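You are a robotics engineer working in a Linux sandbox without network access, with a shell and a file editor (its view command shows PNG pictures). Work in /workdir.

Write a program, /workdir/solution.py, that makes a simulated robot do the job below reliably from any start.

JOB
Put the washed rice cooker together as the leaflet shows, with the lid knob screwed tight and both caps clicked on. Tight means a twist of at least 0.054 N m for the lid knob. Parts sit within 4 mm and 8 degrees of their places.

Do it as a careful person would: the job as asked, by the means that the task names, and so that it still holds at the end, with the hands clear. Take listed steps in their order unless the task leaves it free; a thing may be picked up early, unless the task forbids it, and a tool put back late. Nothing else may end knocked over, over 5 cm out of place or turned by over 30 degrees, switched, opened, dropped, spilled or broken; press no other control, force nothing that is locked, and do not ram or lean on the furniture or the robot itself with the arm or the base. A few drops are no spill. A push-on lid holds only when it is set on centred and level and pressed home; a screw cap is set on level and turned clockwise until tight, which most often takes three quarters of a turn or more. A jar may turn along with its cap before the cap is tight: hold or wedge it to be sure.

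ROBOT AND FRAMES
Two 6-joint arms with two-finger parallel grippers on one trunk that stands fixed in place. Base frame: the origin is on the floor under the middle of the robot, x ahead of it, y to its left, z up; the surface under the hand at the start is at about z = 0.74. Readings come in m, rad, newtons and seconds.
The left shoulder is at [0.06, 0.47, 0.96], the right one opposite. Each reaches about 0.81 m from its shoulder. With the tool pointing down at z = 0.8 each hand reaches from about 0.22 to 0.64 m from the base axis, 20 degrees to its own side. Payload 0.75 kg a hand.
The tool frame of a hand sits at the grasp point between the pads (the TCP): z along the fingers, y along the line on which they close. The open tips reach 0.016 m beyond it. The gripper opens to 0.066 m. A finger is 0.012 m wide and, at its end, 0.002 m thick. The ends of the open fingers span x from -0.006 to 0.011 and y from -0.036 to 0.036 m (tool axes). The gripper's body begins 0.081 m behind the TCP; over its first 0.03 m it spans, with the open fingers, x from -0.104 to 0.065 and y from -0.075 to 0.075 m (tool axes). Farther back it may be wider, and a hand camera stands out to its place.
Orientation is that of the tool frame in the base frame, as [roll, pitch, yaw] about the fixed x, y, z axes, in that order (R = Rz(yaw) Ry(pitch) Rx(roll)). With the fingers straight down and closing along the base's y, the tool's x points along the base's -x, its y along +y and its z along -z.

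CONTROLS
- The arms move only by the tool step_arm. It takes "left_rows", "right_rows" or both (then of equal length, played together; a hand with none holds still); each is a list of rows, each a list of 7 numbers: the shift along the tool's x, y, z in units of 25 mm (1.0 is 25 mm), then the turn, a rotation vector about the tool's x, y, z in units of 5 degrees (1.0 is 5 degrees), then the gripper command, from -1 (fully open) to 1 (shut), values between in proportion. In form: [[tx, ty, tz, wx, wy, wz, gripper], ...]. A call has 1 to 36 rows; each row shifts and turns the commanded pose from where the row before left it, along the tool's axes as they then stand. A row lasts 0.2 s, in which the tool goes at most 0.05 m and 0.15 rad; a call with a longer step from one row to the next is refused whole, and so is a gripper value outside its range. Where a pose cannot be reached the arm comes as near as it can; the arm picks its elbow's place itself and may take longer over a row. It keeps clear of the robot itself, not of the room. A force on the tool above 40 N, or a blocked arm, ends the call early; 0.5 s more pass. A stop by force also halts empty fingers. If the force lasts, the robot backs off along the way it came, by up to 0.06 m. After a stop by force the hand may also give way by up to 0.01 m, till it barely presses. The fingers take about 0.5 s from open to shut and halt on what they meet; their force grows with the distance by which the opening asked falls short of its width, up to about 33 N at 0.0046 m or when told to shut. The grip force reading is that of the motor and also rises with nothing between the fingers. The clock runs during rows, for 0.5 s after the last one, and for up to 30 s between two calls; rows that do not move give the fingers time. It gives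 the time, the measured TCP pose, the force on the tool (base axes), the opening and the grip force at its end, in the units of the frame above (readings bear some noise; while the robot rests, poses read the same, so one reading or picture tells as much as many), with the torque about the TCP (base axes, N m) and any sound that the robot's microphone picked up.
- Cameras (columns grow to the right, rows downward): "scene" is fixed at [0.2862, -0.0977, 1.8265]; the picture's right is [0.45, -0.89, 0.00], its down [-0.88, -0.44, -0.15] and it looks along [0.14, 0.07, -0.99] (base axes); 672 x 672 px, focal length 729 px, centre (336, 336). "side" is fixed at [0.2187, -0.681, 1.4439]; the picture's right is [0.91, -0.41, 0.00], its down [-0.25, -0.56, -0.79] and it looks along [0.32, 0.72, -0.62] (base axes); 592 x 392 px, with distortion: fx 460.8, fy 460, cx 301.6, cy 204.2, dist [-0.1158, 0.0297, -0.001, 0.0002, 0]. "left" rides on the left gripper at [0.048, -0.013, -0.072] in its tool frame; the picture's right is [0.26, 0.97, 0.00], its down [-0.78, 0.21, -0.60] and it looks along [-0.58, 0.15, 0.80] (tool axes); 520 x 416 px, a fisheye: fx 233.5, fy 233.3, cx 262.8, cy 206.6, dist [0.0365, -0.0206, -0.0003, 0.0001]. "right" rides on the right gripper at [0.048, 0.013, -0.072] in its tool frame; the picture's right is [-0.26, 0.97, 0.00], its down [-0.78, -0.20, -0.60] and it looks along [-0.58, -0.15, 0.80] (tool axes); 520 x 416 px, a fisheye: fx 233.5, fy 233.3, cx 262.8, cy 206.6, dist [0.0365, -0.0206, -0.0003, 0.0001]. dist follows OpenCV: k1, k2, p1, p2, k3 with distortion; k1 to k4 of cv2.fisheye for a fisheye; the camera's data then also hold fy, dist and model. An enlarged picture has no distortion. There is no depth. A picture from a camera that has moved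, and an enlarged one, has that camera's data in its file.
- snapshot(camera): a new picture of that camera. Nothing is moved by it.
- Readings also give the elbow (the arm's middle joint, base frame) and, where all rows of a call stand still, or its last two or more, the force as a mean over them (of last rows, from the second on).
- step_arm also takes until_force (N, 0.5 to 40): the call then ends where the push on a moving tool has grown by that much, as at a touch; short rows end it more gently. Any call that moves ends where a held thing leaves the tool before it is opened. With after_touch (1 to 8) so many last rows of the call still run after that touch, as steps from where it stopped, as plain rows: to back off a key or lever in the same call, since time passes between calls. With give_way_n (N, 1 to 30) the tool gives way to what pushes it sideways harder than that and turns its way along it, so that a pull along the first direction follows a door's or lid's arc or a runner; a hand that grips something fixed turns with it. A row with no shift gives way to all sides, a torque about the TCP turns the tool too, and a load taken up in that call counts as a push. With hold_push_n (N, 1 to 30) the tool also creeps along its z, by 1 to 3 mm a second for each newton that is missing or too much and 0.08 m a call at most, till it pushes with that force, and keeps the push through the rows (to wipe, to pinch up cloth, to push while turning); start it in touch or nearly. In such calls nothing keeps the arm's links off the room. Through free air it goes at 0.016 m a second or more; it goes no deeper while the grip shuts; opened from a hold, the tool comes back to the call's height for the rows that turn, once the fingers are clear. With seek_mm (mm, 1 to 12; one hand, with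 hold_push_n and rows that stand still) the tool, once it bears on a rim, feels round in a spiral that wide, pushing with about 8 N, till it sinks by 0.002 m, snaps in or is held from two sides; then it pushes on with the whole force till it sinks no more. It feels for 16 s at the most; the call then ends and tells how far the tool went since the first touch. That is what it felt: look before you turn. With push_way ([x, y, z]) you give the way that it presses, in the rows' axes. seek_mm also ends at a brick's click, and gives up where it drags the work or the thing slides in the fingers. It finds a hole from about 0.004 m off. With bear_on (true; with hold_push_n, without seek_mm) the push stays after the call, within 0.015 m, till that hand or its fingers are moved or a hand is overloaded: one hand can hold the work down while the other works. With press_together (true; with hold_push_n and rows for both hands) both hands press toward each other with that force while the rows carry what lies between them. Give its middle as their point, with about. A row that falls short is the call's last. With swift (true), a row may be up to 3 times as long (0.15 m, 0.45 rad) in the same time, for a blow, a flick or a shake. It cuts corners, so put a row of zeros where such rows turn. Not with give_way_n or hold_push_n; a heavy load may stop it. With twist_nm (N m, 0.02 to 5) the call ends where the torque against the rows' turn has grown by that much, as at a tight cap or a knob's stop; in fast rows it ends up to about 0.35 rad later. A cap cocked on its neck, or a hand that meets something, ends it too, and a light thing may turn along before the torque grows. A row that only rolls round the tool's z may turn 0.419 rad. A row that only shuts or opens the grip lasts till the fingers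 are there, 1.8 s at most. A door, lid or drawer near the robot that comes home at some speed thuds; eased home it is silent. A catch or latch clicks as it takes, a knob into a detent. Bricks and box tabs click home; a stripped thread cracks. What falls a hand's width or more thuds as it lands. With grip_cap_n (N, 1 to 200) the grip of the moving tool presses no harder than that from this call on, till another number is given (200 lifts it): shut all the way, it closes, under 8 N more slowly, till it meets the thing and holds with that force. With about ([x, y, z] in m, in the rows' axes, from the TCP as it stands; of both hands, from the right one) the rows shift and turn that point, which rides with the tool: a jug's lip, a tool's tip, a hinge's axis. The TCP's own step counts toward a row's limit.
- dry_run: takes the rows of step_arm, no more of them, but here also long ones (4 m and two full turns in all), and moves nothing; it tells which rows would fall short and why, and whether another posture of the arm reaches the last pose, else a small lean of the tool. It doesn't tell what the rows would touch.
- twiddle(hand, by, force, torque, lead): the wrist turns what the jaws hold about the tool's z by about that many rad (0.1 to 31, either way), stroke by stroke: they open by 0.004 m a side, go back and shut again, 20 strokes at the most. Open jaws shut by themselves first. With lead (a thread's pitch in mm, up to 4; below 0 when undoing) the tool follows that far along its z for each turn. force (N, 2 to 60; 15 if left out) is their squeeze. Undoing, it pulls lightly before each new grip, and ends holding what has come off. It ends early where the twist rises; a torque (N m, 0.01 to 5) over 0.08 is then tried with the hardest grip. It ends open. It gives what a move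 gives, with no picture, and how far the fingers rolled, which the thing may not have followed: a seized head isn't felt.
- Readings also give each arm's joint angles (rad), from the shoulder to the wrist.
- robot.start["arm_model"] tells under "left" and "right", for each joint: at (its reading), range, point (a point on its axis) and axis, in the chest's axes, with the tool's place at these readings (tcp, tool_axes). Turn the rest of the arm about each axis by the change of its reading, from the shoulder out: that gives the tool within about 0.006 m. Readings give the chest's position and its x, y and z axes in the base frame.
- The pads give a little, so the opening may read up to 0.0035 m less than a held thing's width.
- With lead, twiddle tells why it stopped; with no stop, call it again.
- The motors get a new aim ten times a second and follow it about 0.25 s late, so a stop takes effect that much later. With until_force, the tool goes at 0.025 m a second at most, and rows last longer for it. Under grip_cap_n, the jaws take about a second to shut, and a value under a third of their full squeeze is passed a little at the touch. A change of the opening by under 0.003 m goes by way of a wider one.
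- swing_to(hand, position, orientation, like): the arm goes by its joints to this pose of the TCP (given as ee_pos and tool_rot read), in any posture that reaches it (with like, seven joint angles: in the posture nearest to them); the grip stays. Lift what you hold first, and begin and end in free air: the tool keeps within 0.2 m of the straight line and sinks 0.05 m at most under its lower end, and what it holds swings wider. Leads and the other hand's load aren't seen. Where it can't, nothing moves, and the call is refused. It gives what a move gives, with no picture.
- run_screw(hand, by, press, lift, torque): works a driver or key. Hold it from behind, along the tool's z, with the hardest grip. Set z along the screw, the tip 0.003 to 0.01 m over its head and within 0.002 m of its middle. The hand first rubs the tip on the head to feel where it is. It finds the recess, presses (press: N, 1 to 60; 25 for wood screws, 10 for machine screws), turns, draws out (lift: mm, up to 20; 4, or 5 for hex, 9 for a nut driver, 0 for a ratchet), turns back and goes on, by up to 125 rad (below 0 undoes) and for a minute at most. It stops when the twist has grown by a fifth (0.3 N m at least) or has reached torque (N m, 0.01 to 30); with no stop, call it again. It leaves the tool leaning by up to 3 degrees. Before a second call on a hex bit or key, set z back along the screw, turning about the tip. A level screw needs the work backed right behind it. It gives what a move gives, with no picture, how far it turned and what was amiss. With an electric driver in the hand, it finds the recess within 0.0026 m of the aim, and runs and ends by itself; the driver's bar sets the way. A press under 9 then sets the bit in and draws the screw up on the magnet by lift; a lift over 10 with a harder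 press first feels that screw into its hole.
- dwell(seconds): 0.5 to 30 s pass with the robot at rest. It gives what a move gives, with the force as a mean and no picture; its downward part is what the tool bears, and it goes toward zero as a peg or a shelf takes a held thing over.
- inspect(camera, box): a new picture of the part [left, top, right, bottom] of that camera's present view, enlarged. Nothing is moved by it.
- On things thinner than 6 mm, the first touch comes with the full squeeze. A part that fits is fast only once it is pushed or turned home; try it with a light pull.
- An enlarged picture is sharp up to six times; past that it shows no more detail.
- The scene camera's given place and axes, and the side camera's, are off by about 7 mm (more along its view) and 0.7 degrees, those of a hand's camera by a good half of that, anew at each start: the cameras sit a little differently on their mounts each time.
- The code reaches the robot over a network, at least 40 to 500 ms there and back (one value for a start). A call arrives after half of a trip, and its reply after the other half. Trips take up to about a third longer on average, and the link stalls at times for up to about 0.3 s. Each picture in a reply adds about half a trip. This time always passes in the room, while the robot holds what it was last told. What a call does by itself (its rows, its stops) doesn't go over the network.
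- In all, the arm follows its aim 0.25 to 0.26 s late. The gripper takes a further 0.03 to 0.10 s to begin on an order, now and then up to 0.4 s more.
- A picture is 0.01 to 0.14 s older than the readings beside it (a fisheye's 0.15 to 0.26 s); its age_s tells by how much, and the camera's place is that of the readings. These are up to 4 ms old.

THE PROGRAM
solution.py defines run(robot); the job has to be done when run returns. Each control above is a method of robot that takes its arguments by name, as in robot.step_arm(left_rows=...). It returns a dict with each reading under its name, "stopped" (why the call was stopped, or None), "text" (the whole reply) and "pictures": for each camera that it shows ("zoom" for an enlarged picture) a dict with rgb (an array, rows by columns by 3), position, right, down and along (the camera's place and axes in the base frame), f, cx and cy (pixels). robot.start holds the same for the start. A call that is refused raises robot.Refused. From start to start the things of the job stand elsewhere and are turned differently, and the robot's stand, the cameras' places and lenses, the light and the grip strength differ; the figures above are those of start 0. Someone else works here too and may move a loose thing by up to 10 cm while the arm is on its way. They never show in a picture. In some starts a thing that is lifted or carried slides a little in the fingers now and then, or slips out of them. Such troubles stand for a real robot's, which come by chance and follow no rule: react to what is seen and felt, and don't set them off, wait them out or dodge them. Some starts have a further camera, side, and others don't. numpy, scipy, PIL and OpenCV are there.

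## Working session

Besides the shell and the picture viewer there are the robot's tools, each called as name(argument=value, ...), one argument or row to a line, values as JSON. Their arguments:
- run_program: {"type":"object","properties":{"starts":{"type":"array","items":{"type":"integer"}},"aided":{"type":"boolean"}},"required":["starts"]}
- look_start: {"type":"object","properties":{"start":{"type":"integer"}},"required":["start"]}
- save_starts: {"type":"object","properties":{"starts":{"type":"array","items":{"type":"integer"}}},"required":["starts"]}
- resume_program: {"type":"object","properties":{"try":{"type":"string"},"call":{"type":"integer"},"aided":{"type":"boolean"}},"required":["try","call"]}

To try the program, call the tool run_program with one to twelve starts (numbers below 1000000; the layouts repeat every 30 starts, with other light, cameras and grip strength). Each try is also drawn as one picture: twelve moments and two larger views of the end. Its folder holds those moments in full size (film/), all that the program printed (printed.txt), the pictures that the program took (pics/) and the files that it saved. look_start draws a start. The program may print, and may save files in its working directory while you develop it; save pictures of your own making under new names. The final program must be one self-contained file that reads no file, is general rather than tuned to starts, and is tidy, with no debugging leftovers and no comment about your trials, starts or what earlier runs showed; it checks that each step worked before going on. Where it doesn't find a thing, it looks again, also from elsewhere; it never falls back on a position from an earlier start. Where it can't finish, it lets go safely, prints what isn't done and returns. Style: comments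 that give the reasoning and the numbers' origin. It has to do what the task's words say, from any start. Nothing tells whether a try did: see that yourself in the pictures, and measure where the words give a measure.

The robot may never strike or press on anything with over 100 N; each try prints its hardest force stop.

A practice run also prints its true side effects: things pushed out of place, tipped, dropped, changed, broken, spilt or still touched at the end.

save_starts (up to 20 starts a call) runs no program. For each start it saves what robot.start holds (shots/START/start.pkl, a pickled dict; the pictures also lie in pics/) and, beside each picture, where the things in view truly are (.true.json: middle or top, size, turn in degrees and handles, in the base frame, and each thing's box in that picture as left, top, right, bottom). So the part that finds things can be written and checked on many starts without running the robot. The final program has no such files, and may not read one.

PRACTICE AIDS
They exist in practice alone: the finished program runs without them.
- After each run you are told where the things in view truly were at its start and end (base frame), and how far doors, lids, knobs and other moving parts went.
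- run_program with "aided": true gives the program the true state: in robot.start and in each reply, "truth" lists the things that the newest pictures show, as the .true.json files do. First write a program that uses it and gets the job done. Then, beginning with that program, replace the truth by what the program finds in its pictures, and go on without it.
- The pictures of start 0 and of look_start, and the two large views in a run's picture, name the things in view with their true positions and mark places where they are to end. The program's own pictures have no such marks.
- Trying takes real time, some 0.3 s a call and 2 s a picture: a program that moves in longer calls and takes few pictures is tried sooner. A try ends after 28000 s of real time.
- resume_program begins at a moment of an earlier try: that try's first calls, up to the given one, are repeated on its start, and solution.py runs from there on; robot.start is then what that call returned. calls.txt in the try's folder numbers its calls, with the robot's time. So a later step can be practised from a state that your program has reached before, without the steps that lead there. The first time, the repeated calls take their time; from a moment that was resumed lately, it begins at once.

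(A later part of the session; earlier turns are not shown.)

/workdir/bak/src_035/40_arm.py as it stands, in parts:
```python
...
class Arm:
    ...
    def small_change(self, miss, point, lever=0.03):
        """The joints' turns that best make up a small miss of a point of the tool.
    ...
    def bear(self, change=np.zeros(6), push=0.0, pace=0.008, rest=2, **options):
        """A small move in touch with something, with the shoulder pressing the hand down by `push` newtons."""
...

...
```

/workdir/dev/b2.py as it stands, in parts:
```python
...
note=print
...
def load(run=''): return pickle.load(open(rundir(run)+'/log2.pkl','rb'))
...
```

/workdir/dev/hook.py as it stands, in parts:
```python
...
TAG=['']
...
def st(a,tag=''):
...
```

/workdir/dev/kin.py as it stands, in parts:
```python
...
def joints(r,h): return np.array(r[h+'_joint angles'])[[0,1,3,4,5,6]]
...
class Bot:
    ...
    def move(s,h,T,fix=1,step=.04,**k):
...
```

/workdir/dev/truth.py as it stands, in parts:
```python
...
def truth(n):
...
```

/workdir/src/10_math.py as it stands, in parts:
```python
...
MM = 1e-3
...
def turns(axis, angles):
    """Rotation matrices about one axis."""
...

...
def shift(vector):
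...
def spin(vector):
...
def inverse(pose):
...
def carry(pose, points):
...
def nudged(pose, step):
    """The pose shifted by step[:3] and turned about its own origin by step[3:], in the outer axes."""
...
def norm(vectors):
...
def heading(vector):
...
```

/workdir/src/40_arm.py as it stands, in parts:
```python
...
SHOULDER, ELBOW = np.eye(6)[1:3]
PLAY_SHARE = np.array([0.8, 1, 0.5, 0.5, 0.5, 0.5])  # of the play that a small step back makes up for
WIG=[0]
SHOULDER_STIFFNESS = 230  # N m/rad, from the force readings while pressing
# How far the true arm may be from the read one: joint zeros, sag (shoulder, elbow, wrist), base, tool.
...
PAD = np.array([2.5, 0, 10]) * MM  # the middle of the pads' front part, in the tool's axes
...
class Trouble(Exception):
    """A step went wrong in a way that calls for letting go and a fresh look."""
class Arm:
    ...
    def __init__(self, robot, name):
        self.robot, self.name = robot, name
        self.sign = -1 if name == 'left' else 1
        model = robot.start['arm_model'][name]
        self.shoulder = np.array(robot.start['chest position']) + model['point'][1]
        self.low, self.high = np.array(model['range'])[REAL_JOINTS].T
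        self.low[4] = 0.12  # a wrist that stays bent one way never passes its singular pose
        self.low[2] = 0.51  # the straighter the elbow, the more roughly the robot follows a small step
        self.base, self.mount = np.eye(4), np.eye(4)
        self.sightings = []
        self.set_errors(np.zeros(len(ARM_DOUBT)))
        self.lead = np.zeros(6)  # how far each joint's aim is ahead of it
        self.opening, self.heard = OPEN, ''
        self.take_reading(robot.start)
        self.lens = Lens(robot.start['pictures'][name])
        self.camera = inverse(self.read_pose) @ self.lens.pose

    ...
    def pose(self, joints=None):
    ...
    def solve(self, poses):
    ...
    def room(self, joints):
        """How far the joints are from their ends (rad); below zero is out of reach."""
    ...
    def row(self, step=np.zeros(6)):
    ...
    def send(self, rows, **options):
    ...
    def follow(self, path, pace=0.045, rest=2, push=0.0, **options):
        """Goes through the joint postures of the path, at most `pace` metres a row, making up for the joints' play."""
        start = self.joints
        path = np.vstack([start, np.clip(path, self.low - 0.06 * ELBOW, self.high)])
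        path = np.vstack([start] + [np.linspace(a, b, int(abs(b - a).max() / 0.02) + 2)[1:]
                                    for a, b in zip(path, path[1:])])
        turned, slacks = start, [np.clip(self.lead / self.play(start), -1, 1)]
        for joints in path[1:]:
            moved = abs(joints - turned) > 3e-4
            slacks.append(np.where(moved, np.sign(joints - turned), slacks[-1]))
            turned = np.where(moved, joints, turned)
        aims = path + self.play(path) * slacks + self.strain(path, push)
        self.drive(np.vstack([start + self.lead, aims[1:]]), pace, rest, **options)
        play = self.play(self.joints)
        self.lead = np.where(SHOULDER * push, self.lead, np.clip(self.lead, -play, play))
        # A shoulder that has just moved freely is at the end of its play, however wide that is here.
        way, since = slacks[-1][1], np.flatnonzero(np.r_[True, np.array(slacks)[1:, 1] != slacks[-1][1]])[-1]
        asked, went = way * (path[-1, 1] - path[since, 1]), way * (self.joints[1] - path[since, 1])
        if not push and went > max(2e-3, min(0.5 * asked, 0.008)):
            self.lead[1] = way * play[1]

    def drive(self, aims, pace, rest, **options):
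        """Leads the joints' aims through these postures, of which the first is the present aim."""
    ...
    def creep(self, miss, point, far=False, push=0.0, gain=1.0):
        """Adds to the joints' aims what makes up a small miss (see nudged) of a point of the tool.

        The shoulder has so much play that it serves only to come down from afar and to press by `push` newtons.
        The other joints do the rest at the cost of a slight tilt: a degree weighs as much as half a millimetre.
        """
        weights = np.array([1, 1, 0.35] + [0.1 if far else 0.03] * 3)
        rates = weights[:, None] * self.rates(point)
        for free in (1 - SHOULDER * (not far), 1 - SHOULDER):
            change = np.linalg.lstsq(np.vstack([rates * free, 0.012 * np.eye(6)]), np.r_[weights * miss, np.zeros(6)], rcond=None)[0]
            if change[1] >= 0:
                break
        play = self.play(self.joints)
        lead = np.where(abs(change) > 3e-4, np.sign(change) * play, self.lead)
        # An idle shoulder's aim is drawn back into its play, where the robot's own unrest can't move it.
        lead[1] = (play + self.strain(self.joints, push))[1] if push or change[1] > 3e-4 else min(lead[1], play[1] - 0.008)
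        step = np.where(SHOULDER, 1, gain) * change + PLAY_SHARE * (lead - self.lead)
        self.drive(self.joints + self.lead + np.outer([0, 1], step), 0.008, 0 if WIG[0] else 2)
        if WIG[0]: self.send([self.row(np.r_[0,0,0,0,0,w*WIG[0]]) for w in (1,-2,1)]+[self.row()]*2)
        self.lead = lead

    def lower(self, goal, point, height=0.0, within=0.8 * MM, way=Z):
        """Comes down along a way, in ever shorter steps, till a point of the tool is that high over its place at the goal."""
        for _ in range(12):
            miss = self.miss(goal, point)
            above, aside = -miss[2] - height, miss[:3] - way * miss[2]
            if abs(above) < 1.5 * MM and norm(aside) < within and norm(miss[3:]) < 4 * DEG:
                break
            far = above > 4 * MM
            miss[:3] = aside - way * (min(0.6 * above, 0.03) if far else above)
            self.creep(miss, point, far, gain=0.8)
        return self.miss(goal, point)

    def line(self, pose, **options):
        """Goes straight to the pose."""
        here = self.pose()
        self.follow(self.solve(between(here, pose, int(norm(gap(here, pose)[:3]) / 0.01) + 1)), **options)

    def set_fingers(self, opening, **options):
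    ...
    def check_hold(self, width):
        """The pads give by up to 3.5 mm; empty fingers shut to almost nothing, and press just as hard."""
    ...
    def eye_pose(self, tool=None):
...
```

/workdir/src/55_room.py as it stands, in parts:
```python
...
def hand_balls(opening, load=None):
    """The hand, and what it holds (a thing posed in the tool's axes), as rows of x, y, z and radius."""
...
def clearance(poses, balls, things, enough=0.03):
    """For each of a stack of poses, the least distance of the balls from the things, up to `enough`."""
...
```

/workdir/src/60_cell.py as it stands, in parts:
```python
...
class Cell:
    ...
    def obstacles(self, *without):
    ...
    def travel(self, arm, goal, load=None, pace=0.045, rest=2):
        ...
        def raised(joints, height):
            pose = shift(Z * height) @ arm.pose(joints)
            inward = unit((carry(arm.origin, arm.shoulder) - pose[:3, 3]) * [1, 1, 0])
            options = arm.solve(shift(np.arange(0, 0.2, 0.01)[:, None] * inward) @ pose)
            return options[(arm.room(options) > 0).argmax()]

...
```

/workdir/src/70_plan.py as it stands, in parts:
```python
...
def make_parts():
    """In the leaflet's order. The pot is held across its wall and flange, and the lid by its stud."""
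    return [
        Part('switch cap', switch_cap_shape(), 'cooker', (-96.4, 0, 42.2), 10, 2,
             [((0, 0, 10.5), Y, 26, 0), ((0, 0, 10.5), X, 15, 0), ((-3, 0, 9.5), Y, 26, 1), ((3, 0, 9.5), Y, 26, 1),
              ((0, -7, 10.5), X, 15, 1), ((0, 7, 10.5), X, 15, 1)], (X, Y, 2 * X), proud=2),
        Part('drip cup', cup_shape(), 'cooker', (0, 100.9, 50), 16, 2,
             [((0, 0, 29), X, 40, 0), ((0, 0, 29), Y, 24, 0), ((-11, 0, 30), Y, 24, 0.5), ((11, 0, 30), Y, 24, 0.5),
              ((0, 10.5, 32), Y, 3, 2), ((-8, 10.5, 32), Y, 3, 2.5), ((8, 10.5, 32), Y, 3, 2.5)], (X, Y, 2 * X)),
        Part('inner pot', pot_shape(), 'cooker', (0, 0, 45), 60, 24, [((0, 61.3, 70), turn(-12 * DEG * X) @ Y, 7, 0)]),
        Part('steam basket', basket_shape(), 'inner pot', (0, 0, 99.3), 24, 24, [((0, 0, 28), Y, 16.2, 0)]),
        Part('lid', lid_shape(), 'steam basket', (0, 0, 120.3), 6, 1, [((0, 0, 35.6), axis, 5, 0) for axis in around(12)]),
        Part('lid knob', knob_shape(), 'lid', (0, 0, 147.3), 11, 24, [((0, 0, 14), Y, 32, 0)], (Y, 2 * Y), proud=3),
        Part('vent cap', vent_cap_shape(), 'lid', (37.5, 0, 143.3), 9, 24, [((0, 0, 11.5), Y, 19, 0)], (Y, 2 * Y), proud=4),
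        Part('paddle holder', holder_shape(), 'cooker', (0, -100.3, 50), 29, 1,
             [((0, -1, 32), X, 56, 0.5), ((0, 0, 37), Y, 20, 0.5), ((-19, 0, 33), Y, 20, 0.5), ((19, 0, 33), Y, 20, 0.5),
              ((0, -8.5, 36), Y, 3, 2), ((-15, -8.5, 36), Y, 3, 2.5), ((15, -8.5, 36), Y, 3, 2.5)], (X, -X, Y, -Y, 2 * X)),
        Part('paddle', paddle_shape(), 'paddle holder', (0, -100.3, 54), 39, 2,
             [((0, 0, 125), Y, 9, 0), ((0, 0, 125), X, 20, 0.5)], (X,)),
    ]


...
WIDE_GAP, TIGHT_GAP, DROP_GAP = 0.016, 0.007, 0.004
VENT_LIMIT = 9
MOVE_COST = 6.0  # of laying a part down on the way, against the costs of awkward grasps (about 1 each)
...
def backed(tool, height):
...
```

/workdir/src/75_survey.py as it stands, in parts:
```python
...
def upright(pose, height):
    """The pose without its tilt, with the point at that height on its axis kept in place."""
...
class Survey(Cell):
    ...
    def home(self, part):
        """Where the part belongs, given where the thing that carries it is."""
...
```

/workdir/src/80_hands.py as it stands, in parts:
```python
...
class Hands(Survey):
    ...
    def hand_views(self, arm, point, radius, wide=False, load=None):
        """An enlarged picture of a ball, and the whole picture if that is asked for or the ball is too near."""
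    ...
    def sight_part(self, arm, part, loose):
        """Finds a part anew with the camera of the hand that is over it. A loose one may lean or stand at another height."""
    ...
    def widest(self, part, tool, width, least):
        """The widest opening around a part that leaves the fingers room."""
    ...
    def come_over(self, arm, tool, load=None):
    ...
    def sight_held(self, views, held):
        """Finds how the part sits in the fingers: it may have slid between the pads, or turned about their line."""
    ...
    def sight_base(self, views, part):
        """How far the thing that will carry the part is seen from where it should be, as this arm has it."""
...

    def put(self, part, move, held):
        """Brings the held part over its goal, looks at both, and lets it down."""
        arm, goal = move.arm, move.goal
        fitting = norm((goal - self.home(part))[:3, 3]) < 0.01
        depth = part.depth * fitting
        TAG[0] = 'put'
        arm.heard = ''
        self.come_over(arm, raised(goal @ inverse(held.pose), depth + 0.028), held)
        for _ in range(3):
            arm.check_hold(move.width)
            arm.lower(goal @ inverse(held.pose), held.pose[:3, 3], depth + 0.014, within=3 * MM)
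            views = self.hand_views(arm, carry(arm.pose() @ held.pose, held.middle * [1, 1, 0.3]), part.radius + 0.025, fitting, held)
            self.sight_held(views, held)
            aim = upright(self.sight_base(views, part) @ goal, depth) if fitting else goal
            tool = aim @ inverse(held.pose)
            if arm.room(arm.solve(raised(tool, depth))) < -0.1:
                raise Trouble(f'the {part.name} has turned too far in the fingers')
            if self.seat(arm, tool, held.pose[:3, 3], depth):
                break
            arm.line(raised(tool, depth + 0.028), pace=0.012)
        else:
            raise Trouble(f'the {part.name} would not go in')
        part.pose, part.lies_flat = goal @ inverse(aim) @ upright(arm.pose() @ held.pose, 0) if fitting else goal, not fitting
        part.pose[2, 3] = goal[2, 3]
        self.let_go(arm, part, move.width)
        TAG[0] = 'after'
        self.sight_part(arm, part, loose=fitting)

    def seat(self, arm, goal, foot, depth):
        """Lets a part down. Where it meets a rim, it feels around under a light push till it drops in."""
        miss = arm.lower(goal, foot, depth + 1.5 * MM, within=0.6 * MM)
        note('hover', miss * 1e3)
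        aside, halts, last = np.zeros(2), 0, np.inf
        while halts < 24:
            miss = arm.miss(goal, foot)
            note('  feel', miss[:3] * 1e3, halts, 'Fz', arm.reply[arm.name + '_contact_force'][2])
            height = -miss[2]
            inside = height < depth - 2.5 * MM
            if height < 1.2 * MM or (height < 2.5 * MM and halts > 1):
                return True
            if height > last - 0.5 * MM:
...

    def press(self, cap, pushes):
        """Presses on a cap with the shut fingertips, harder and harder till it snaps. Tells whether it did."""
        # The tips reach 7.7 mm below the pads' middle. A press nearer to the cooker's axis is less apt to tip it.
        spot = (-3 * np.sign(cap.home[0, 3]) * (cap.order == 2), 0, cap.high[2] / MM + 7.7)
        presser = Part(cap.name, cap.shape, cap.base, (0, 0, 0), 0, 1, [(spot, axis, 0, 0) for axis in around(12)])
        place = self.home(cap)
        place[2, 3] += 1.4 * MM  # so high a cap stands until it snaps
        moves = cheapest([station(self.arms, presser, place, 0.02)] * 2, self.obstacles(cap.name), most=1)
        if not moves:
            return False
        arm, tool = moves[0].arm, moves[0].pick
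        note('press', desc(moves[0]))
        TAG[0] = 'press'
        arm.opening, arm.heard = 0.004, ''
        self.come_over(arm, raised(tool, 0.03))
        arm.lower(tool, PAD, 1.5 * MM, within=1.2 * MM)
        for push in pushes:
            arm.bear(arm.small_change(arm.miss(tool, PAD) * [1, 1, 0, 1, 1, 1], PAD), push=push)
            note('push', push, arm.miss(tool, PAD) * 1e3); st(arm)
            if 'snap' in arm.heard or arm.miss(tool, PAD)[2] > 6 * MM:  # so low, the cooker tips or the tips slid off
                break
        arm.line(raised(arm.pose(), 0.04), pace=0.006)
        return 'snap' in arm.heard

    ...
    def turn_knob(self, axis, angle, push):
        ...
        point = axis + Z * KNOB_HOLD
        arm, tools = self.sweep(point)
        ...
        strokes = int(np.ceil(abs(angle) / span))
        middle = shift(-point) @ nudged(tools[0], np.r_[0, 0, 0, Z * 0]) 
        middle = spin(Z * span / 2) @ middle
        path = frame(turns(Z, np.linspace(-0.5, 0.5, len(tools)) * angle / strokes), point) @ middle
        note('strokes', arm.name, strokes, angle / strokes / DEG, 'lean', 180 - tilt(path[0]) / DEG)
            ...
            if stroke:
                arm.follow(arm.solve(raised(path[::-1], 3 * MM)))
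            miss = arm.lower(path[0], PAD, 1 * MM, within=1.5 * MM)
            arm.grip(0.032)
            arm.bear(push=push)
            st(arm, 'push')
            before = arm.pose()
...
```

run_program(
  starts=[32,33,34,35],
  aided=true,
)

```text
start 32: the program ran to its end; ended at 393 s after 228 calls; force stops 0; side effects: none; picture: runs/036_start32/film.png
truly, at the start (base frame, m): inner pot middle [0.586, 0.279, 0.789], turned -90.0 degrees; steam basket middle [0.419, 0.279, 0.768], turned -90.0 degrees; cooker lid middle [0.542, -0.163, 0.769], turned -35.0 degrees; drip cup middle [0.413, -0.013, 0.769], turned -124.0 degrees; paddle holder middle [0.392, -0.063, 0.771], turned -93.0 degrees; rice paddle middle [0.406, -0.222, 0.824], turned -90.0 degrees; lid knob middle [0.324, -0.158, 0.757], turned 102.0 degrees; vent cap middle [0.414, -0.189, 0.757], turned -32.0 degrees; switch cap middle [0.356, 0.08, 0.757], turned 114.0 degrees; tamari flask middle [0.366, -0.355, 0.756], turned -87.0 degrees; mirin flask middle [0.441, -0.355, 0.756], turned -94.0 degrees; rice cooker middle [0.551, 0.065, 0.802], turned -90.0 degrees; walnut board middle [0.501, 0.054, 0.761], turned -90.0 degrees; starch packet middle [0.521, -0.353, 0.758], turned -85.0 degrees; sesame tin middle [0.606, -0.31, 0.759], turned -82.0 degrees; dinner tray middle [0.444, 0.534, 0.749], turned -90.0 degrees
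truly, at the end (base frame, m): inner pot middle [0.586, 0.279, 0.789], turned -90.0 degrees; steam basket middle [0.419, 0.279, 0.768], turned -90.0 degrees; cooker lid middle [0.542, -0.163, 0.769], turned -35.0 degrees; drip cup middle [0.413, -0.013, 0.769], turned -124.0 degrees; paddle holder middle [0.392, -0.063, 0.771], turned -93.0 degrees; rice paddle middle [0.406, -0.222, 0.824], turned -90.0 degrees; lid knob middle [0.324, -0.158, 0.757], turned 102.0 degrees; vent cap middle [0.414, -0.189, 0.757], turned -32.0 degrees; switch cap middle [0.356, 0.08, 0.757], turned 114.0 degrees; blue napkin middle [0.644, 0.504, 0.761], its own corners [[0.591, 0.618, 0.741], [0.635, 0.514, 0.741], [0.685, 0.408, 0.741], [0.689, 0.56, 0.742]], 21% lying open; yellow shaker middle [0.711, 0.339, 0.766], turned -90.0 degrees; white cruet middle [0.716, 0.269, 0.778], turned -50.0 degrees; dinner tray middle [0.444, 0.534, 0.749], turned -90.0 degrees; green teacup middle [0.724, 0.189, 0.773], turned -90.0 degrees; tamari flask middle [0.366, -0.355, 0.756], turned -87.0 degrees; brown carton left bottom flap middle [0.386, -0.525, 0.748], turned to 0.0 degrees (shut 90.0, open 0.0)
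truly, parts that move: brown carton left bottom flap turns from 90 (shut) to 0 (open) degrees: 0 at the start, 0 to 0 on the way, 0 at the end; brown carton front bottom flap turns from 90 (shut) to 0 (open) degrees: 0 at the start, 0 to 0 on the way, 0 at the end; brown carton left wall turns from 90 (shut) to 0 (open) degrees: 2 at the start, 2 to 2 on the way, 2 at the end

start 33: the program ran to its end; ended at 289 s after 207 calls; force stops 0; side effects: none; picture: runs/036_start33/film.png
truly, at the start (base frame, m): inner pot middle [0.536, 0.329, 0.789], turned -90.0 degrees; steam basket middle [0.369, 0.329, 0.768], turned -90.0 degrees; cooker lid middle [0.626, -0.132, 0.768], turned -76.0 degrees; drip cup middle [0.316, 0.218, 0.769], turned 30.0 degrees; paddle holder middle [0.316, -0.081, 0.771], turned 144.0 degrees; rice paddle middle [0.356, -0.172, 0.824], turned -90.0 degrees; lid knob middle [0.289, 0.129, 0.761], turned 174.0 degrees; vent cap middle [0.314, 0.028, 0.757], turned 35.0 degrees; switch cap middle [0.509, -0.08, 0.757], turned -119.0 degrees; tamari flask middle [0.316, -0.305, 0.756], turned -87.0 degrees; mirin flask middle [0.391, -0.305, 0.756], turned -94.0 degrees; starch packet middle [0.471, -0.303, 0.758], turned -85.0 degrees; rice cooker middle [0.501, 0.115, 0.802], turned -90.0 degrees; walnut board middle [0.451, 0.104, 0.761], turned -90.0 degrees; sesame tin middle [0.556, -0.26, 0.759], turned -82.0 degrees; ginger tin middle [0.561, -0.34, 0.76], turned -102.0 degrees
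truly, at the end (base frame, m): inner pot middle [0.536, 0.329, 0.789], turned -90.0 degrees; steam basket middle [0.369, 0.329, 0.768], turned -90.0 degrees; cooker lid middle [0.626, -0.132, 0.768], turned -76.0 degrees; drip cup middle [0.316, 0.218, 0.769], turned 30.0 degrees; paddle holder middle [0.316, -0.081, 0.771], turned 144.0 degrees; rice paddle middle [0.356, -0.172, 0.824], turned -90.0 degrees; lid knob middle [0.289, 0.129, 0.761], turned 174.0 degrees; vent cap middle [0.314, 0.028, 0.757], turned 35.0 degrees; switch cap middle [0.509, -0.08, 0.757], turned -119.0 degrees; yellow shaker middle [0.661, 0.389, 0.766], turned -90.0 degrees; blue napkin middle [0.594, 0.554, 0.761], its own corners [[0.541, 0.668, 0.741], [0.585, 0.564, 0.741], [0.635, 0.458, 0.741], [0.639, 0.61, 0.742]], 21% lying open; white cruet middle [0.666, 0.319, 0.778], turned -50.0 degrees; green teacup middle [0.674, 0.239, 0.773], turned -90.0 degrees; brown carton left bottom flap middle [0.336, -0.475, 0.748], turned to 0.0 degrees (shut 90.0, open 0.0); brown carton front bottom flap middle [0.332, -0.505, 0.742], turned to 0.0 degrees (shut 90.0, open 0.0); dinner tray middle [0.394, 0.584, 0.749], turned -90.0 degrees
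truly, parts that move: brown carton left bottom flap turns from 90 (shut) to 0 (open) degrees: 0 at the start, 0 to 0 on the way, 0 at the end; brown carton front bottom flap turns from 90 (shut) to 0 (open) degrees: 0 at the start, 0 to 0 on the way, 0 at the end; brown carton left wall turns from 90 (shut) to 0 (open) degrees: 2 at the start, 2 to 2 on the way, 2 at the end

start 34: the program ran to its end; ended at 572 s after 390 calls; force stops 0; side effects: none; picture: runs/036_start34/film.png
truly, at the start (base frame, m): inner pot middle [0.536, 0.229, 0.789], turned -90.0 degrees; steam basket middle [0.369, 0.229, 0.768], turned -90.0 degrees; cooker lid middle [0.583, -0.185, 0.769], turned -91.0 degrees; drip cup middle [0.313, -0.045, 0.769], turned 96.0 degrees; paddle holder middle [0.292, 0.008, 0.771], turned -106.0 degrees; rice paddle middle [0.356, -0.272, 0.824], turned -90.0 degrees; lid knob middle [0.352, -0.201, 0.761], turned 173.0 degrees; vent cap middle [0.354, -0.003, 0.757], turned -92.0 degrees; switch cap middle [0.458, -0.149, 0.757], turned 161.0 degrees; rice cooker middle [0.501, 0.015, 0.802], turned -90.0 degrees; walnut board middle [0.451, 0.004, 0.761], turned -90.0 degrees; tamari flask middle [0.316, -0.405, 0.756], turned -87.0 degrees; mirin flask middle [0.391, -0.405, 0.756], turned -94.0 degrees; green teacup middle [0.674, 0.139, 0.773], turned -90.0 degrees; starch packet middle [0.471, -0.403, 0.758], turned -85.0 degrees; white cruet middle [0.666, 0.219, 0.778], turned -50.0 degrees
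truly, at the end (base frame, m): inner pot middle [0.536, 0.229, 0.789], turned -90.0 degrees; steam basket middle [0.369, 0.229, 0.768], turned -90.0 degrees; cooker lid middle [0.583, -0.185, 0.769], turned -91.0 degrees; drip cup middle [0.313, -0.045, 0.769], turned 96.0 degrees; paddle holder middle [0.292, 0.008, 0.771], turned -106.0 degrees; rice paddle middle [0.356, -0.272, 0.824], turned -90.0 degrees; lid knob middle [0.352, -0.201, 0.761], turned 173.0 degrees; vent cap middle [0.354, -0.003, 0.757], turned -92.0 degrees; switch cap middle [0.458, -0.149, 0.757], turned 161.0 degrees; blue napkin middle [0.594, 0.454, 0.761], its own corners [[0.541, 0.568, 0.741], [0.585, 0.464, 0.741], [0.635, 0.358, 0.741], [0.639, 0.51, 0.742]], 21% lying open; yellow shaker middle [0.661, 0.289, 0.766], turned -90.0 degrees; white cruet middle [0.666, 0.219, 0.778], turned -50.0 degrees; tamari flask middle [0.316, -0.405, 0.756], turned -87.0 degrees; dinner tray middle [0.394, 0.484, 0.749], turned -90.0 degrees; mirin flask middle [0.391, -0.405, 0.756], turned -94.0 degrees; brown carton left bottom flap middle [0.336, -0.575, 0.748], turned to 0.0 degrees (shut 90.0, open 0.0)
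truly, parts that move: brown carton left bottom flap turns from 90 (shut) to 0 (open) degrees: 0 at the start, 0 to 0 on the way, 0 at the end; brown carton front bottom flap turns from 90 (shut) to 0 (open) degrees: 0 at the start, 0 to 0 on the way, 0 at the end; brown carton left wall turns from 90 (shut) to 0 (open) degrees: 2 at the start, 2 to 2 on the way, 2 at the end

start 35: the program ran to its end; ended at 508 s after 382 calls; force stops 0; side effects: none; picture: runs/036_start35/film.png
truly, at the start (base frame, m): inner pot middle [0.536, 0.229, 0.789], turned -90.0 degrees; steam basket middle [0.349, 0.238, 0.768], turned 83.0 degrees; cooker lid middle [0.611, -0.213, 0.769], turned 69.0 degrees; drip cup middle [0.34, -0.144, 0.769], turned -106.0 degrees; paddle holder middle [0.418, -0.139, 0.771], turned 81.0 degrees; rice paddle middle [0.356, -0.272, 0.824], turned -90.0 degrees; lid knob middle [0.272, -0.151, 0.756], turned 53.0 degrees; vent cap middle [0.268, -0.261, 0.747], turned -168.0 degrees; switch cap middle [0.379, 0.008, 0.757], turned -88.0 degrees; rice cooker middle [0.501, 0.015, 0.802], turned -90.0 degrees; walnut board middle [0.451, 0.004, 0.761], turned -90.0 degrees; tamari flask middle [0.316, -0.405, 0.756], turned -87.0 degrees; mirin flask middle [0.391, -0.405, 0.756], turned -94.0 degrees
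truly, at the end (base frame, m): inner pot middle [0.536, 0.229, 0.789], turned -90.0 degrees; steam basket middle [0.349, 0.238, 0.768], turned 83.0 degrees; cooker lid middle [0.611, -0.213, 0.769], turned 69.0 degrees; drip cup middle [0.34, -0.144, 0.769], turned -106.0 degrees; paddle holder middle [0.418, -0.139, 0.771], turned 81.0 degrees; rice paddle middle [0.356, -0.272, 0.824], turned -90.0 degrees; lid knob middle [0.272, -0.151, 0.756], turned 53.0 degrees; vent cap middle [0.268, -0.261, 0.747], turned -168.0 degrees; switch cap middle [0.379, 0.008, 0.757], turned -88.0 degrees; blue napkin middle [0.594, 0.454, 0.761], its own corners [[0.541, 0.568, 0.741], [0.585, 0.464, 0.741], [0.635, 0.358, 0.741], [0.639, 0.51, 0.742]], 21% lying open; yellow shaker middle [0.661, 0.289, 0.766], turned -90.0 degrees; white cruet middle [0.666, 0.219, 0.778], turned -50.0 degrees; tamari flask middle [0.316, -0.405, 0.756], turned -87.0 degrees; dinner tray middle [0.394, 0.484, 0.749], turned -90.0 degrees; mirin flask middle [0.391, -0.405, 0.756], turned -94.0 degrees; brown carton left bottom flap middle [0.336, -0.575, 0.748], turned to 0.0 degrees (shut 90.0, open 0.0)
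truly, parts that move: brown carton left bottom flap turns from 90 (shut) to 0 (open) degrees: 0 at the start, 0 to 0 on the way, 0 at the end; brown carton front bottom flap turns from 90 (shut) to 0 (open) degrees: 0 at the start, 0 to 0 on the way, 0 at the end; brown carton left wall turns from 90 (shut) to 0 (open) degrees: 2 at the start, 2 to 2 on the way, 2 at the end
```

```bash
cd /workdir; grep -h "VAR\|Trouble\|>>" runs/036_start*/notes.txt | cut -c1-200; tail -n 12 runs/036_start33/notes.txt | head -8 | cut -c1-200
```

```text
[228 180s] VAR 0 mean el,n,low,end,rad,tan,dz [ 0.9   7.25 -1.58  0.39  0.73  0.5   2.35] min low -5.4 sd dz 1.3
[228 180s] VAR 0 mean el,n,low,end,rad,tan,dz [ 1.21  7.38 -1.49  0.52  0.95  0.36  1.77] min low -3.3 sd dz 1.6
[228 180s] VAR 0 mean el,n,low,end,rad,tan,dz [ 1.54  7.62 -0.7   0.34  0.75  0.63  2.26] min low -1.9 sd dz 1.2
[207 138s] VAR 1 mean el,n,low,end,rad,tan,dz [ 0.9   6.62 -0.81  0.32  0.41  0.48  2.42] min low -4.1 sd dz 1.5
[207 138s] VAR 1 mean el,n,low,end,rad,tan,dz [ 1.21  6.88 -1.05  0.3   0.42  0.38  3.26] min low -3.5 sd dz 1.2
[207 138s] VAR 1 mean el,n,low,end,rad,tan,dz [ 1.54  6.12 -0.41  0.29  0.81  0.54  1.47] min low -1.7 sd dz 1.4
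[390 278s] VAR 2 mean el,n,low,end,rad,tan,dz [ 0.89  7.25 -1.6   0.41  0.74  0.39  3.43] min low -3.2 sd dz 1.7
[390 278s] VAR 2 mean el,n,low,end,rad,tan,dz [ 1.21  6.5  -1.11  0.24  0.56  0.72  3.3 ] min low -2.8 sd dz 1.1
[390 278s] VAR 2 mean el,n,low,end,rad,tan,dz [ 1.54  6.   -0.53  0.42  0.58  0.59  1.91] min low -2.1 sd dz 1.3
[382 250s] VAR 3 mean el,n,low,end,rad,tan,dz [ 0.91  7.38 -1.39  0.3   0.5   0.62  4.22] min low -3.2 sd dz 0.8
[382 250s] VAR 3 mean el,n,low,end,rad,tan,dz [ 1.21  5.62 -0.8   0.27  0.59  0.42  4.07] min low -3.3 sd dz 0.7
[382 250s] VAR 3 mean el,n,low,end,rad,tan,dz [ 1.54  6.25 -0.43  0.31  0.59  0.66  2.38] min low -0.9 sd dz 0.9
[142 98s] el 1.23 n 8 low -2.0 end [-0.2  0.1 -0.3] then [0.  0.3] dz 2.7 tilt 0.5 z [10.9  6.4  1.6  0.6  0.8  0.2 -2.  -0.3]
[151 104s] el 1.43 n 7 low -0.6 end [-0.3 -0.4 -0.5] then [-1.  -0.8] dz 1.1 tilt 1.4 z [15.8  7.3  3.7  1.6  1.3 -0.6 -0.5]
[163 111s] el 0.99 n 10 low -0.8 end [-0.4 -0.1 -0.4] then [0.1 0.7] dz 1.3 tilt 0.6 z [12.1  6.9  3.8  1.7 -0.4 -0.7  0.3 -0.8  0.1 -0.4]
[171 116s] el 1.23 n 6 low -1.4 end [ 0.2  0.4 -1.4] then [1.  0.2] dz 4.2 tilt 0.5 z [13.5  6.9  2.9  1.6  0.2 -1.4]
[178 120s] el 1.57 n 5 low 0.0 end [-0.3 -0.4  0.6] then [ 0.3 -0. ] dz 2.5 tilt 1.0 z [12.8  5.7  2.1  1.5  0.6]
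[184 124s] el 0.94 n 4 low 0.0 end [ 0.1 -0.1  1.4] then [-0.2 -0.7] dz 5.0 tilt 0.4 z [15.1  6.7  1.8  1.4]
[197 132s] el 1.25 n 11 low -3.5 end [ 0.1  0.1 -0.2] then [-0.  -0.6] dz 2.8 tilt 0.9 z [15.1  8.5  5.6  3.6  2.2 -2.  -2.4 -3.5  1.4  3.  -0.2]
[207 138s] el 1.54 n 8 low -0.6 end [ 0.   0.  -0.6] then [-1.7  1.7] dz -0.3 tilt 1.4 z [12.9  4.4  2.6 -0.1 -0.5 -0.5 -0.5 -0.6]
```

```bash
cd /workdir && python3 - <<'EOF'
p='src/40_arm.py';s=open(p).read()
s=s.replace("PLAY_SHARE = np.array([0.8, 1, 0.5, 0.5, 0.5, 0.5])  # of the play that a small step back makes up for\nWIG=[0]\n","PLAY_SHARE = np.array([0.8, 1, 0.25, 0.25, 0.25, 0.25])  # of the play that a small step makes up for; more overshoots\n")
s=s.replace("""        self.drive(self.joints + self.lead + np.outer([0, 1], step), 0.008, 0 if WIG[0] else 2)
        if WIG[0]: self.send([self.row(np.r_[0,0,0,0,0,w*WIG[0]]) for w in (1,-2,1)]+[self.row()]*2)
        self.lead = lead
""","""        height, asked = carry(self.pose(), point)[2], -gain * miss[2]
        self.drive(self.joints + self.lead + np.outer([0, 1], step), 0.008, 2)
        went = height - carry(self.pose(), point)[2]
        self.lead, self.balked = lead, max(self.balked * (went < 0.4 * abs(asked)) + asked - max(went, 0), 0)

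    def ease(self, point):
        \"\"\"Takes back the steps down that the hand could not follow, and with them its push.\"\"\"
        if self.balked > 2 * MM:
            self.creep(np.r_[Z * self.balked, 0, 0, 0], point)
""")
s=s.replace("""            far = above > 4 * MM
""","""            if self.balked > 0.012:
                self.ease(point)
                raise Trouble('something is in the way')
            far = above > 4 * MM
""")
s=s.replace("""        self.lead = np.zeros(6)  # how far each joint's aim is ahead of it
""","""        self.lead = np.zeros(6)  # how far each joint's aim is ahead of it
        self.balked = 0.0  # the way down that the hand was lately asked and has not gone; it presses by about 0.7 N a mm
""")
s=s.replace("""        start = self.joints
        path = np.vstack([start, np.clip""","""        start, self.balked = self.joints, 0.0
        path = np.vstack([start, np.clip""")
s=s.replace('''    def line(self, pose''','''    def sink(self, goal, point, free):
        """Goes down till a point of the tool is at its place or rests on something, and gives the height left.

        Below the height `free` nothing is expected before the goal, so the steps are longer there.
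        """
        for _ in range(20):
            miss = self.miss(goal, point)
            height = -miss[2]
            if height < 1 * MM or self.balked > 6 * MM:
                break
            far = 7 * MM < height < free and self.balked < 4 * MM
            miss[2] = -min(0.6 * height, 0.01) if far else -min(height + 1 * MM, 3.5 * MM)
            self.creep(miss, point, far)
            note('   sink', self.miss(goal, point) * 1e3, 'balk %.1f' % (self.balked * 1e3), 'Fz', self.reply[self.name + '_contact_force'][2])
        self.ease(point)
        return height

    def line(self, pose''')
open(p,'w').write(s)

p='src/60_cell.py';s=open(p).read()
s=s.replace("return options[(arm.room(options) > 0).argmax()]","return options[np.minimum(arm.room(options), 0).argmax()]")
open(p,'w').write(s)

p='src/80_hands.py';s=open(p).read()
a=s.index("    def put(");b=s.index("    def press(")
s=s[:a]+'''    def put(self, part, move, held):
        """Brings the held part over its goal, looks at both, and lets it down."""
        arm, goal = move.arm, move.goal
        fitting = norm((goal - self.home(part))[:3, 3]) < 0.01
        depth = part.depth * fitting
        TAG[0] = 'put'
        arm.heard = ''

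        def look():
            arm.check_hold(move.width)
            views = self.hand_views(arm, carry(arm.pose() @ held.pose, held.middle * [1, 1, 0.3]), part.radius + 0.025, fitting, held)
            self.sight_held(views, held)
            return views

        self.come_over(arm, raised(goal @ inverse(held.pose), depth + 0.028), held)
        for _ in range(4):
            arm.lower(goal @ inverse(held.pose), held.pose[:3, 3], depth + 0.014, within=3 * MM)
            views = look()
            aim = upright(self.sight_base(views, part) @ goal, depth) if fitting else goal
            tool = aim @ inverse(held.pose)
            way = np.array([raised(goal @ inverse(held.pose), height) for height in (0, depth / 2, depth)])
            free = clearance(way, hand_balls(move.width), self.obstacles(part.name)).min()
            note('room', arm.room(arm.solve(way)), 'free %.1f' % (free * 1e3), 'elbow %.2f' % arm.joints[2])
            if arm.room(arm.solve(way)).min() < -0.06 or free < -1 * MM:
                raise Trouble(f'the {part.name} has turned too far in the fingers')
            if self.seat(arm, tool, held.pose[:3, 3], depth):
                if not (fitting and part.proud):
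                    break
                # A small part that has merely been pushed back in the fingers would fall off when let go.
                look()
                if carry(arm.pose(), held.pose[:3, 3])[2] - aim[2, 3] < depth - 3 * MM:
                    break
            arm.line(raised(tool, depth + 0.028), pace=0.012)
        else:
            raise Trouble(f'the {part.name} would not go in')
        part.pose, part.lies_flat = goal @ inverse(aim) @ upright(arm.pose() @ held.pose, 0) if fitting else goal, not fitting
        part.pose[2, 3] = goal[2, 3]
        self.let_go(arm, part, move.width)
        TAG[0] = 'after'
        self.sight_part(arm, part, loose=fitting)

    def seat(self, arm, goal, foot, depth):
        """Lets a part down. Where it meets a rim, it is lifted and tried again a little aside. Tells whether it is in."""
        # A picture tells least along its line of sight, so the search is widest that way.
        sight = turns(Z, heading(goal[:3, 3] - arm.eye_pose(goal)[:3, 3]))
        height, wedged = depth, 0
        for peck in range(9):
            aside = turns(Z, 2.4 * peck)[:, 0] * np.sqrt(peck)  # turns of the golden angle cover a disc evenly
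            aim = shift(sight @ (aside * [0.7 * MM, 0.4 * MM, 0])) @ goal
            miss = arm.lower(aim, foot, height + 2.5 * MM, within=0.5 * MM if depth < 0.012 or peck else 1 * MM)
            note('peck', peck, (aim - goal)[:2, 3] * 1e3, 'hover', miss * 1e3)
            height = arm.sink(aim, foot, depth - 3 * MM)
            wedged += height < depth - 4 * MM
            if height < 3 * MM or wedged > 2 or not depth:
                return True
        return False

    def let_go(self, arm, part, width):
        arm.set_fingers(self.widest(part, arm.pose(), width, DROP_GAP))
        self.in_hand = None
        st(arm, 'open')
        arm.line(backed(arm.pose(), 0.04), pace=0.012)

'''+s[b:]
s=s.replace("""        arm.lower(tool, PAD, 1.5 * MM, within=1.2 * MM)
        for push in pushes:
            arm.bear(arm.small_change(arm.miss(tool, PAD) * [1, 1, 0, 1, 1, 1], PAD), push=push)
""","""        arm.lower(tool, PAD, 2 * MM, within=1.2 * MM)
        for push in pushes:
            miss = arm.miss(tool, PAD) * [1, 1, 0, 1, 1, 1]
            miss[:3] += inward * (push > pushes[0])
            arm.creep(miss, PAD, push=push)
""")
s=s.replace("""        # The tips reach 7.7 mm below the pads' middle. A press nearer to the cooker's axis is less apt to tip it.
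        spot = (-3 * np.sign(cap.home[0, 3]) * (cap.order == 2), 0, cap.high[2] / MM + 7.7)
""","""        # The switch stands out beyond the foot of the light cooker, which tips unless the push is drawn inward.
        outer = cap.base == 'cooker'
        inward = self.things['cooker'].pose[:3, 0] * 1.2 * MM * outer
        spot = (2 * outer, 0, cap.high[2] / MM + 7.7)  # the tips reach 7.7 mm below the pads' middle
""")
s=s.replace("""        middle = shift(-point) @ nudged(tools[0], np.r_[0, 0, 0, Z * 0]) 
        middle = spin(Z * span / 2) @ middle
""","""        middle = spin(Z * span / 2) @ shift(-point) @ tools[0]
""")
s=s.replace("arm.follow(arm.solve(raised(path[::-1], 3 * MM)))","arm.follow(arm.solve(raised(path[::-1], 6 * MM)))")
s=s.replace("            arm.bear(push=push)\n","            arm.creep(np.zeros(6), PAD, push=push)\n")
open(p,'w').write(s)
p='src/70_plan.py';s=open(p).read()
s=s.replace("(Y, 2 * Y), proud=4)","(Y, 2 * Y), proud=2)")
open(p,'w').write(s)
EOF
cat dev/sim.py; cat dev/b2.py
```

```text
exec(open('/workdir/dev/b2.py').read())
from truth import truth
LONG={'pot':'inner pot','basket':'steam basket','lid':'lid','cup':'drip cup','holder':'paddle holder','paddle':'paddle','knob':'lid knob','vent':'vent cap','switch':'switch cap'}
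PARTS=make_parts()
def true_pose(part,t,c):
    R=turns(Z,(t['yaw']+90)*DEG);tl=t['tilt']*DEG
    if t['tilt']==90: R=R@turn((X if part.name=='paddle holder' else Y)*tl)
    elif t['tilt']>5: R=turn(Y*tl*(1 if part.name=='lid' else -1))@R
    return frame(R,np.array(t['centre'])-c-R@part.middle)
def layout(n):
    d=truth(n);c=np.r_[np.array(d['cooker']['centre'][:2])-[-.015,.011],.75]
    ce=Cell(Fake(pickle.load(open(f'/workdir/shots/{n}/start.pkl','rb'))));del ce.things['unknown']
    for a in ce.arms: a.base=shift(-c);a.set_errors(a.errors)
    for p in PARTS:
        k=[k for k in LONG if LONG[k]==p.name][0];ce.things[p.name]=p.at(true_pose(p,d[k],c))
    ce.things['stand']=Thing('stand',stand_shape(),shift([-.16,-.276,0]))
    ce.things['trunk']=Thing('trunk', Shape().block(cuboid(-200, 195, -700, 700, 500, 820), spacing=0),ce.arms[0].base)
    return ce
def desc(m):
    f=lambda T:'%d@%d'%((np.pi-tilt(T))/DEG,heading(T[:3,2])/DEG)
    return f"{m.arm.name[0].upper()}w{m.width*1e3:.0f}:{f(m.pick)}>{f(m.drop)}({m.cost:.0f})"
if __name__=='__main__':
    print([(p.name,p.grasps.shape[:2]) for p in PARTS])
    for n in [int(a) for a in sys.argv[1:]] or range(30):
        ce=layout(n);s=f'{n}';t=time.time()
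        for p in PARTS:
            p=ce.things[p.name];ms=plan(ce.arms,p,ce.obstacles(p.name),shift(Z*p.proud)@p.home);s+=f' |{p.name.split()[-1][:3]} '+(' '.join(desc(m) for m in ms) or 'NONE');p.pose=p.home
        print(s,'%.0fs'%(time.time()-t),flush=True)
import glob,pickle,sys,json,time
sys.path.insert(0,'/workdir/dev')
for f in sorted(glob.glob('/workdir/src/*.py')): exec(compile(open(f).read(),f,'exec'))
from mont import mont
note=print
np.set_printoptions(precision=1,suppress=True,linewidth=170)
def rundir(run): return (glob.glob(f'/workdir/runs/{run}') or sorted(glob.glob(f'/workdir/runs/{run}*')))[-1] if run else sorted(glob.glob('/workdir/runs/*'))[-1]
def load(run=''): return pickle.load(open(rundir(run)+'/log2.pkl','rb'))
def toview(e):
    v=View.__new__(View);v.__dict__.update(e['lens']);v.pose=v.pose.copy();v.rgb=e['rgb'];v.screens=[];v.blurred={}
    v.tone=np.log(cv2.GaussianBlur(v.rgb.astype(np.float32),(0,0),.8)+14)
    if 'tool' in e: v.screens=[(finger_screen(e['width']),e['tool'])]
    v.e=e;return v
def views(run='',tag=None): return {e['n']:toview(e) for e in load(run) if e['kind']=='view' and (tag is None or e['tag'] in tag.split(','))}
def draw(v,items=(),up=1,gain=1.0):
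    im=cv2.resize(np.clip(v.rgb[:,:,::-1]*float(gain),0,255).astype(np.uint8),None,fx=up,fy=up,interpolation=cv2.INTER_CUBIC)
    for k,(s,T) in enumerate(items):
        for p in v.edges(s,T)[2]:
            cv2.circle(im,tuple(int(x) for x in ((p+.5)*up-.5)*16),16,[(0,255,255),(255,0,255),(0,255,0)][k%3],-1,cv2.LINE_AA,4)
    for k,P in enumerate(getattr(v,'e',{}).get('marks',[]) if not items else []):
        for p in P: cv2.circle(im,tuple(int(x) for x in ((p+.5)*up-.5)*16),16,[(0,255,255),(255,0,255),(0,255,0)][k%3],-1,cv2.LINE_AA,4)
    return im
def plane(v,T,o,a,b,ra,rb,k=4,gain=2.,grid=10):
    A,B=np.meshgrid(np.arange(ra[0]*k,ra[1]*k)/k,np.arange(rb[1]*k,rb[0]*k,-1)/k)
    P=carry(T,(np.array(o)+A[...,None]*a+B[...,None]*b)*MM)
    im=np.clip(sample(v.rgb,v.pixels(P))[:,:,::-1]*float(gain),0,255).astype(np.uint8).copy()
    for x in range(ra[0],ra[1],grid): im[::6,(x-ra[0])*k]=(0,255,255);cv2.putText(im,str(x),((x-ra[0])*k,10),0,.33,(0,0,255))
    for x in range(rb[1],rb[0],-grid): im[(rb[1]-x)*k,::6]=(0,255,255);cv2.putText(im,str(x),(0,(rb[1]-x)*k+4),0,.33,(0,0,255))
    return im
class Fake:
    def __init__(s,start): s.start=start
def cell(run='',name='cal.pkl',start=None):
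    d=rundir(run);c=Cell(Fake(pickle.load(open((start or d)+'/start.pkl','rb'))))
    for o,x in zip([c]+c.arms,pickle.load(open(d+'/'+name,'rb'))): o.__dict__.update(x)
    return c
```

```bash
cd /workdir && (python3 dev/sim.py $(seq 0 14) > /tmp/sim_a.txt 2>&1 &) ; python3 dev/sim.py $(seq 15 29) > /tmp/sim_b.txt 2>&1; sleep 20; cat /tmp/sim_a.txt /tmp/sim_b.txt | python3 -c "
import sys,re
for l in sys.stdin:
    if l.startswith('['): continue
    parts=l.split('|');print(parts[0],' '.join(p.split()[0]+':'+('NONE' if 'NONE' in p else '+'.join(re.findall(r'([LR])w\d+:\S+?\((\d+)\)',p) and [a+b for a,b in re.findall(r'([LR])w\d+:\S+?\((\d+)\)',p)])) for p in parts[1:]), l.split()[-1])
"
```

```text
0  cap:L7 cup:L0 pot:L1 bas:L1 lid:R3+L1 kno:L4 cap:R1+L3 hol:R3 pad:R2 3s
1  cap:L1 cup:L1 pot:L1 bas:L2 lid:R4 kno:R3 cap:NONE hol:R5 pad:R3 1s
2  cap:L1 cup:L2 pot:L1 bas:L2 lid:R4 kno:L3 cap:NONE hol:R4 pad:R3 2s
3  cap:L6 cup:L0 pot:L1 bas:L0 lid:R4 kno:L0 cap:L1 hol:R3 pad:R4 0s
4  cap:R1 cup:L0 pot:L1 bas:L2 lid:R1 kno:R2 cap:L7 hol:R1 pad:R1 1s
5  cap:L1 cup:L5 pot:L1 bas:L2 lid:R1+L1 kno:R1 cap:R0+L7 hol:R2 pad:R1 2s
6  cap:L5 cup:L0 pot:L1 bas:L1 lid:R1+L0 kno:L0 cap:L1 hol:R4 pad:R4 1s
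7  cap:L1 cup:L1 pot:L1 bas:L2 lid:R1+L1 kno:L1 cap:NONE hol:R4 pad:R3 3s
8  cap:R5 cup:R0+L4 pot:L4 bas:L4 lid:R5 kno:L4 cap:NONE hol:R8 pad:R4 1s
9  cap:R7 cup:L1 pot:L1 bas:L2 lid:R3+L2 kno:L2 cap:NONE hol:R2+L5+R4 pad:R3 3s
10  cap:L1 cup:L0 pot:L1 bas:L2 lid:R1 kno:R2 cap:L6 hol:R1 pad:R1 1s
11  cap:L3 cup:L2 pot:L1 bas:L2 lid:R0+L2 kno:R4 cap:R0+L9 hol:R2+R4 pad:R3 2s
12  cap:L1 cup:L0 pot:L1 bas:L2 lid:R1 kno:L1 cap:L7 hol:R1 pad:R1 1s
13  cap:R6 cup:L1 pot:L1 bas:L2 lid:R4 kno:L3 cap:L0+L9 hol:R1+R4 pad:R3 2s
14  cap:R9 cup:L1 pot:L1 bas:L2 lid:R7+L4 kno:L1 cap:NONE hol:R1+R4 pad:R3 3s
15  cap:L1 cup:L1 pot:L1 bas:L2 lid:R4 kno:L2 cap:NONE hol:R1+R4 pad:R3 2s
16  cap:L1 cup:R3+L1 pot:L1 bas:L2 lid:R4 kno:L2 cap:NONE hol:R1+R4 pad:R3 2s
17  cap:L1 cup:L0 pot:L1 bas:L2 lid:R2 kno:R2 cap:R9 hol:R1 pad:R1 1s
18  cap:L7 cup:L0 pot:L1 bas:L0 lid:R2+L1 kno:L1 cap:L2 hol:R5 pad:R4 1s
19  cap:L4 cup:L3 pot:L3 bas:L3 lid:R7 kno:L3 cap:NONE hol:R1+R8 pad:R5 1s
20  cap:L1 cup:L1 pot:L1 bas:L2 lid:R4 kno:R4 cap:NONE hol:R4 pad:R3 2s
21  cap:L2 cup:L2 pot:L2 bas:L2 lid:R3+L2 kno:L2 cap:NONE hol:L10 pad:R10 2s
22  cap:R1 cup:L7 pot:L1 bas:L2 lid:R1 kno:R2 cap:R1+L7 hol:R3 pad:R1 2s
23  cap:R3 cup:L0 pot:L1 bas:L1 lid:R1+R3 kno:L2 cap:L3 hol:R2 pad:R2 1s
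24  cap:L1 cup:L1 pot:L1 bas:L2 lid:R4+L2 kno:L3 cap:NONE hol:R9 pad:R3 3s
25  cap:L1 cup:L1 pot:L1 bas:L2 lid:R4 kno:R4 cap:NONE hol:R1+R4 pad:R3 2s
26  cap:R3+L1 cup:L1 pot:L1 bas:L2 lid:R2+R4 kno:L1 cap:L8 hol:R1+R4 pad:R3 3s
27  cap:R2+L1 cup:L4 pot:L1 bas:L2 lid:R4 kno:L1 cap:NONE hol:R4 pad:R3 3s
28  cap:R6 cup:L1 pot:L1 bas:L2 lid:R4 kno:L1 cap:R1+L9 hol:R1+R4 pad:R3 2s
29  cap:L1 cup:L0 pot:L1 bas:L1 lid:R4 kno:R2 cap:R7 hol:R3 pad:R1 1s
```

```bash
cd /workdir && sed -i 's/^VENT_LIMIT = 9$/VENT_LIMIT = 4.5  # a dearer move than this is too cramped for the tight fit of the vent cap/' src/70_plan.py && cat exp/e12.py && cat dev/mont.py && cat > /tmp/a.py <<'EOF'
exec(open('/workdir/dev/b2.py').read())
ims=[]
for n in (30,39):
    L=[e for e in load(f'026_start{n}') if e['kind']=='view'];print([(e['tag'],e['rgb'].shape[:2]) for e in L])
    ims.append(L[0]['rgb'][:,:,::-1])
cv2.imwrite('/workdir/v/a.png',np.hstack(ims))
EOF
python3 /tmp/a.py
```

```text
def experiment(robot):
    c=Hands(robot)
    for a in c.arms: a.follow([c.rest_joints(a)])
    f=c.find_cooker();note('cooker',f.score,gap(np.eye(4),f.pose)*1e3)
    T=robot.truth;set_truth(c,robot,c.parts)
    for p in c.parts:
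        TAG[0]=p.name;c.scene_view(p.centre+np.random.randn(3)*[.003,.003,0],max(.083,p.radius+.02))
    save_state(c,'cal.pkl',truth=robot.truth)
import sys,cv2,numpy as np
def mont(ims,out,cols=3,w=None,labels=None):
    ims=[cv2.imread(i) if isinstance(i,str) else i for i in ims]
    if w: ims=[cv2.resize(i,(w,int(i.shape[0]*w/i.shape[1])),interpolation=cv2.INTER_AREA) for i in ims]
    H=max(i.shape[0] for i in ims);W=max(i.shape[1] for i in ims)
    rows=(len(ims)+cols-1)//cols;M=np.zeros((rows*H,cols*W,3),np.uint8)
    for k,i in enumerate(ims):
        M[k//cols*H:k//cols*H+i.shape[0],k%cols*W:k%cols*W+i.shape[1]]=i
        if labels: cv2.putText(M,str(labels[k]),(k%cols*W+4,k//cols*H+16),0,.5,(0,255,255),1)
    cv2.imwrite(out,M)
if __name__=='__main__':
    f=sys.argv[4:];mont(f,sys.argv[1],int(sys.argv[2]),int(sys.argv[3]) or None,[x.split('/')[-1][:-4] for x in f])
[('', (672, 672)), ('', (672, 672)), ('switch cap', (672, 672)), ('drip cup', (672, 672)), ('inner pot', (672, 672)), ('steam basket', (672, 672)), ('lid', (672, 672)), ('lid knob', (672, 672)), ('vent cap', (672, 672)), ('paddle holder', (672, 672)), ('paddle', (672, 672))]
[('', (672, 672)), ('', (672, 672)), ('switch cap', (672, 672)), ('drip cup', (672, 672)), ('inner pot', (672, 672)), ('steam basket', (672, 672)), ('lid', (672, 672)), ('lid knob', (672, 672)), ('vent cap', (672, 672)), ('paddle holder', (672, 672)), ('paddle', (672, 672))]
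```

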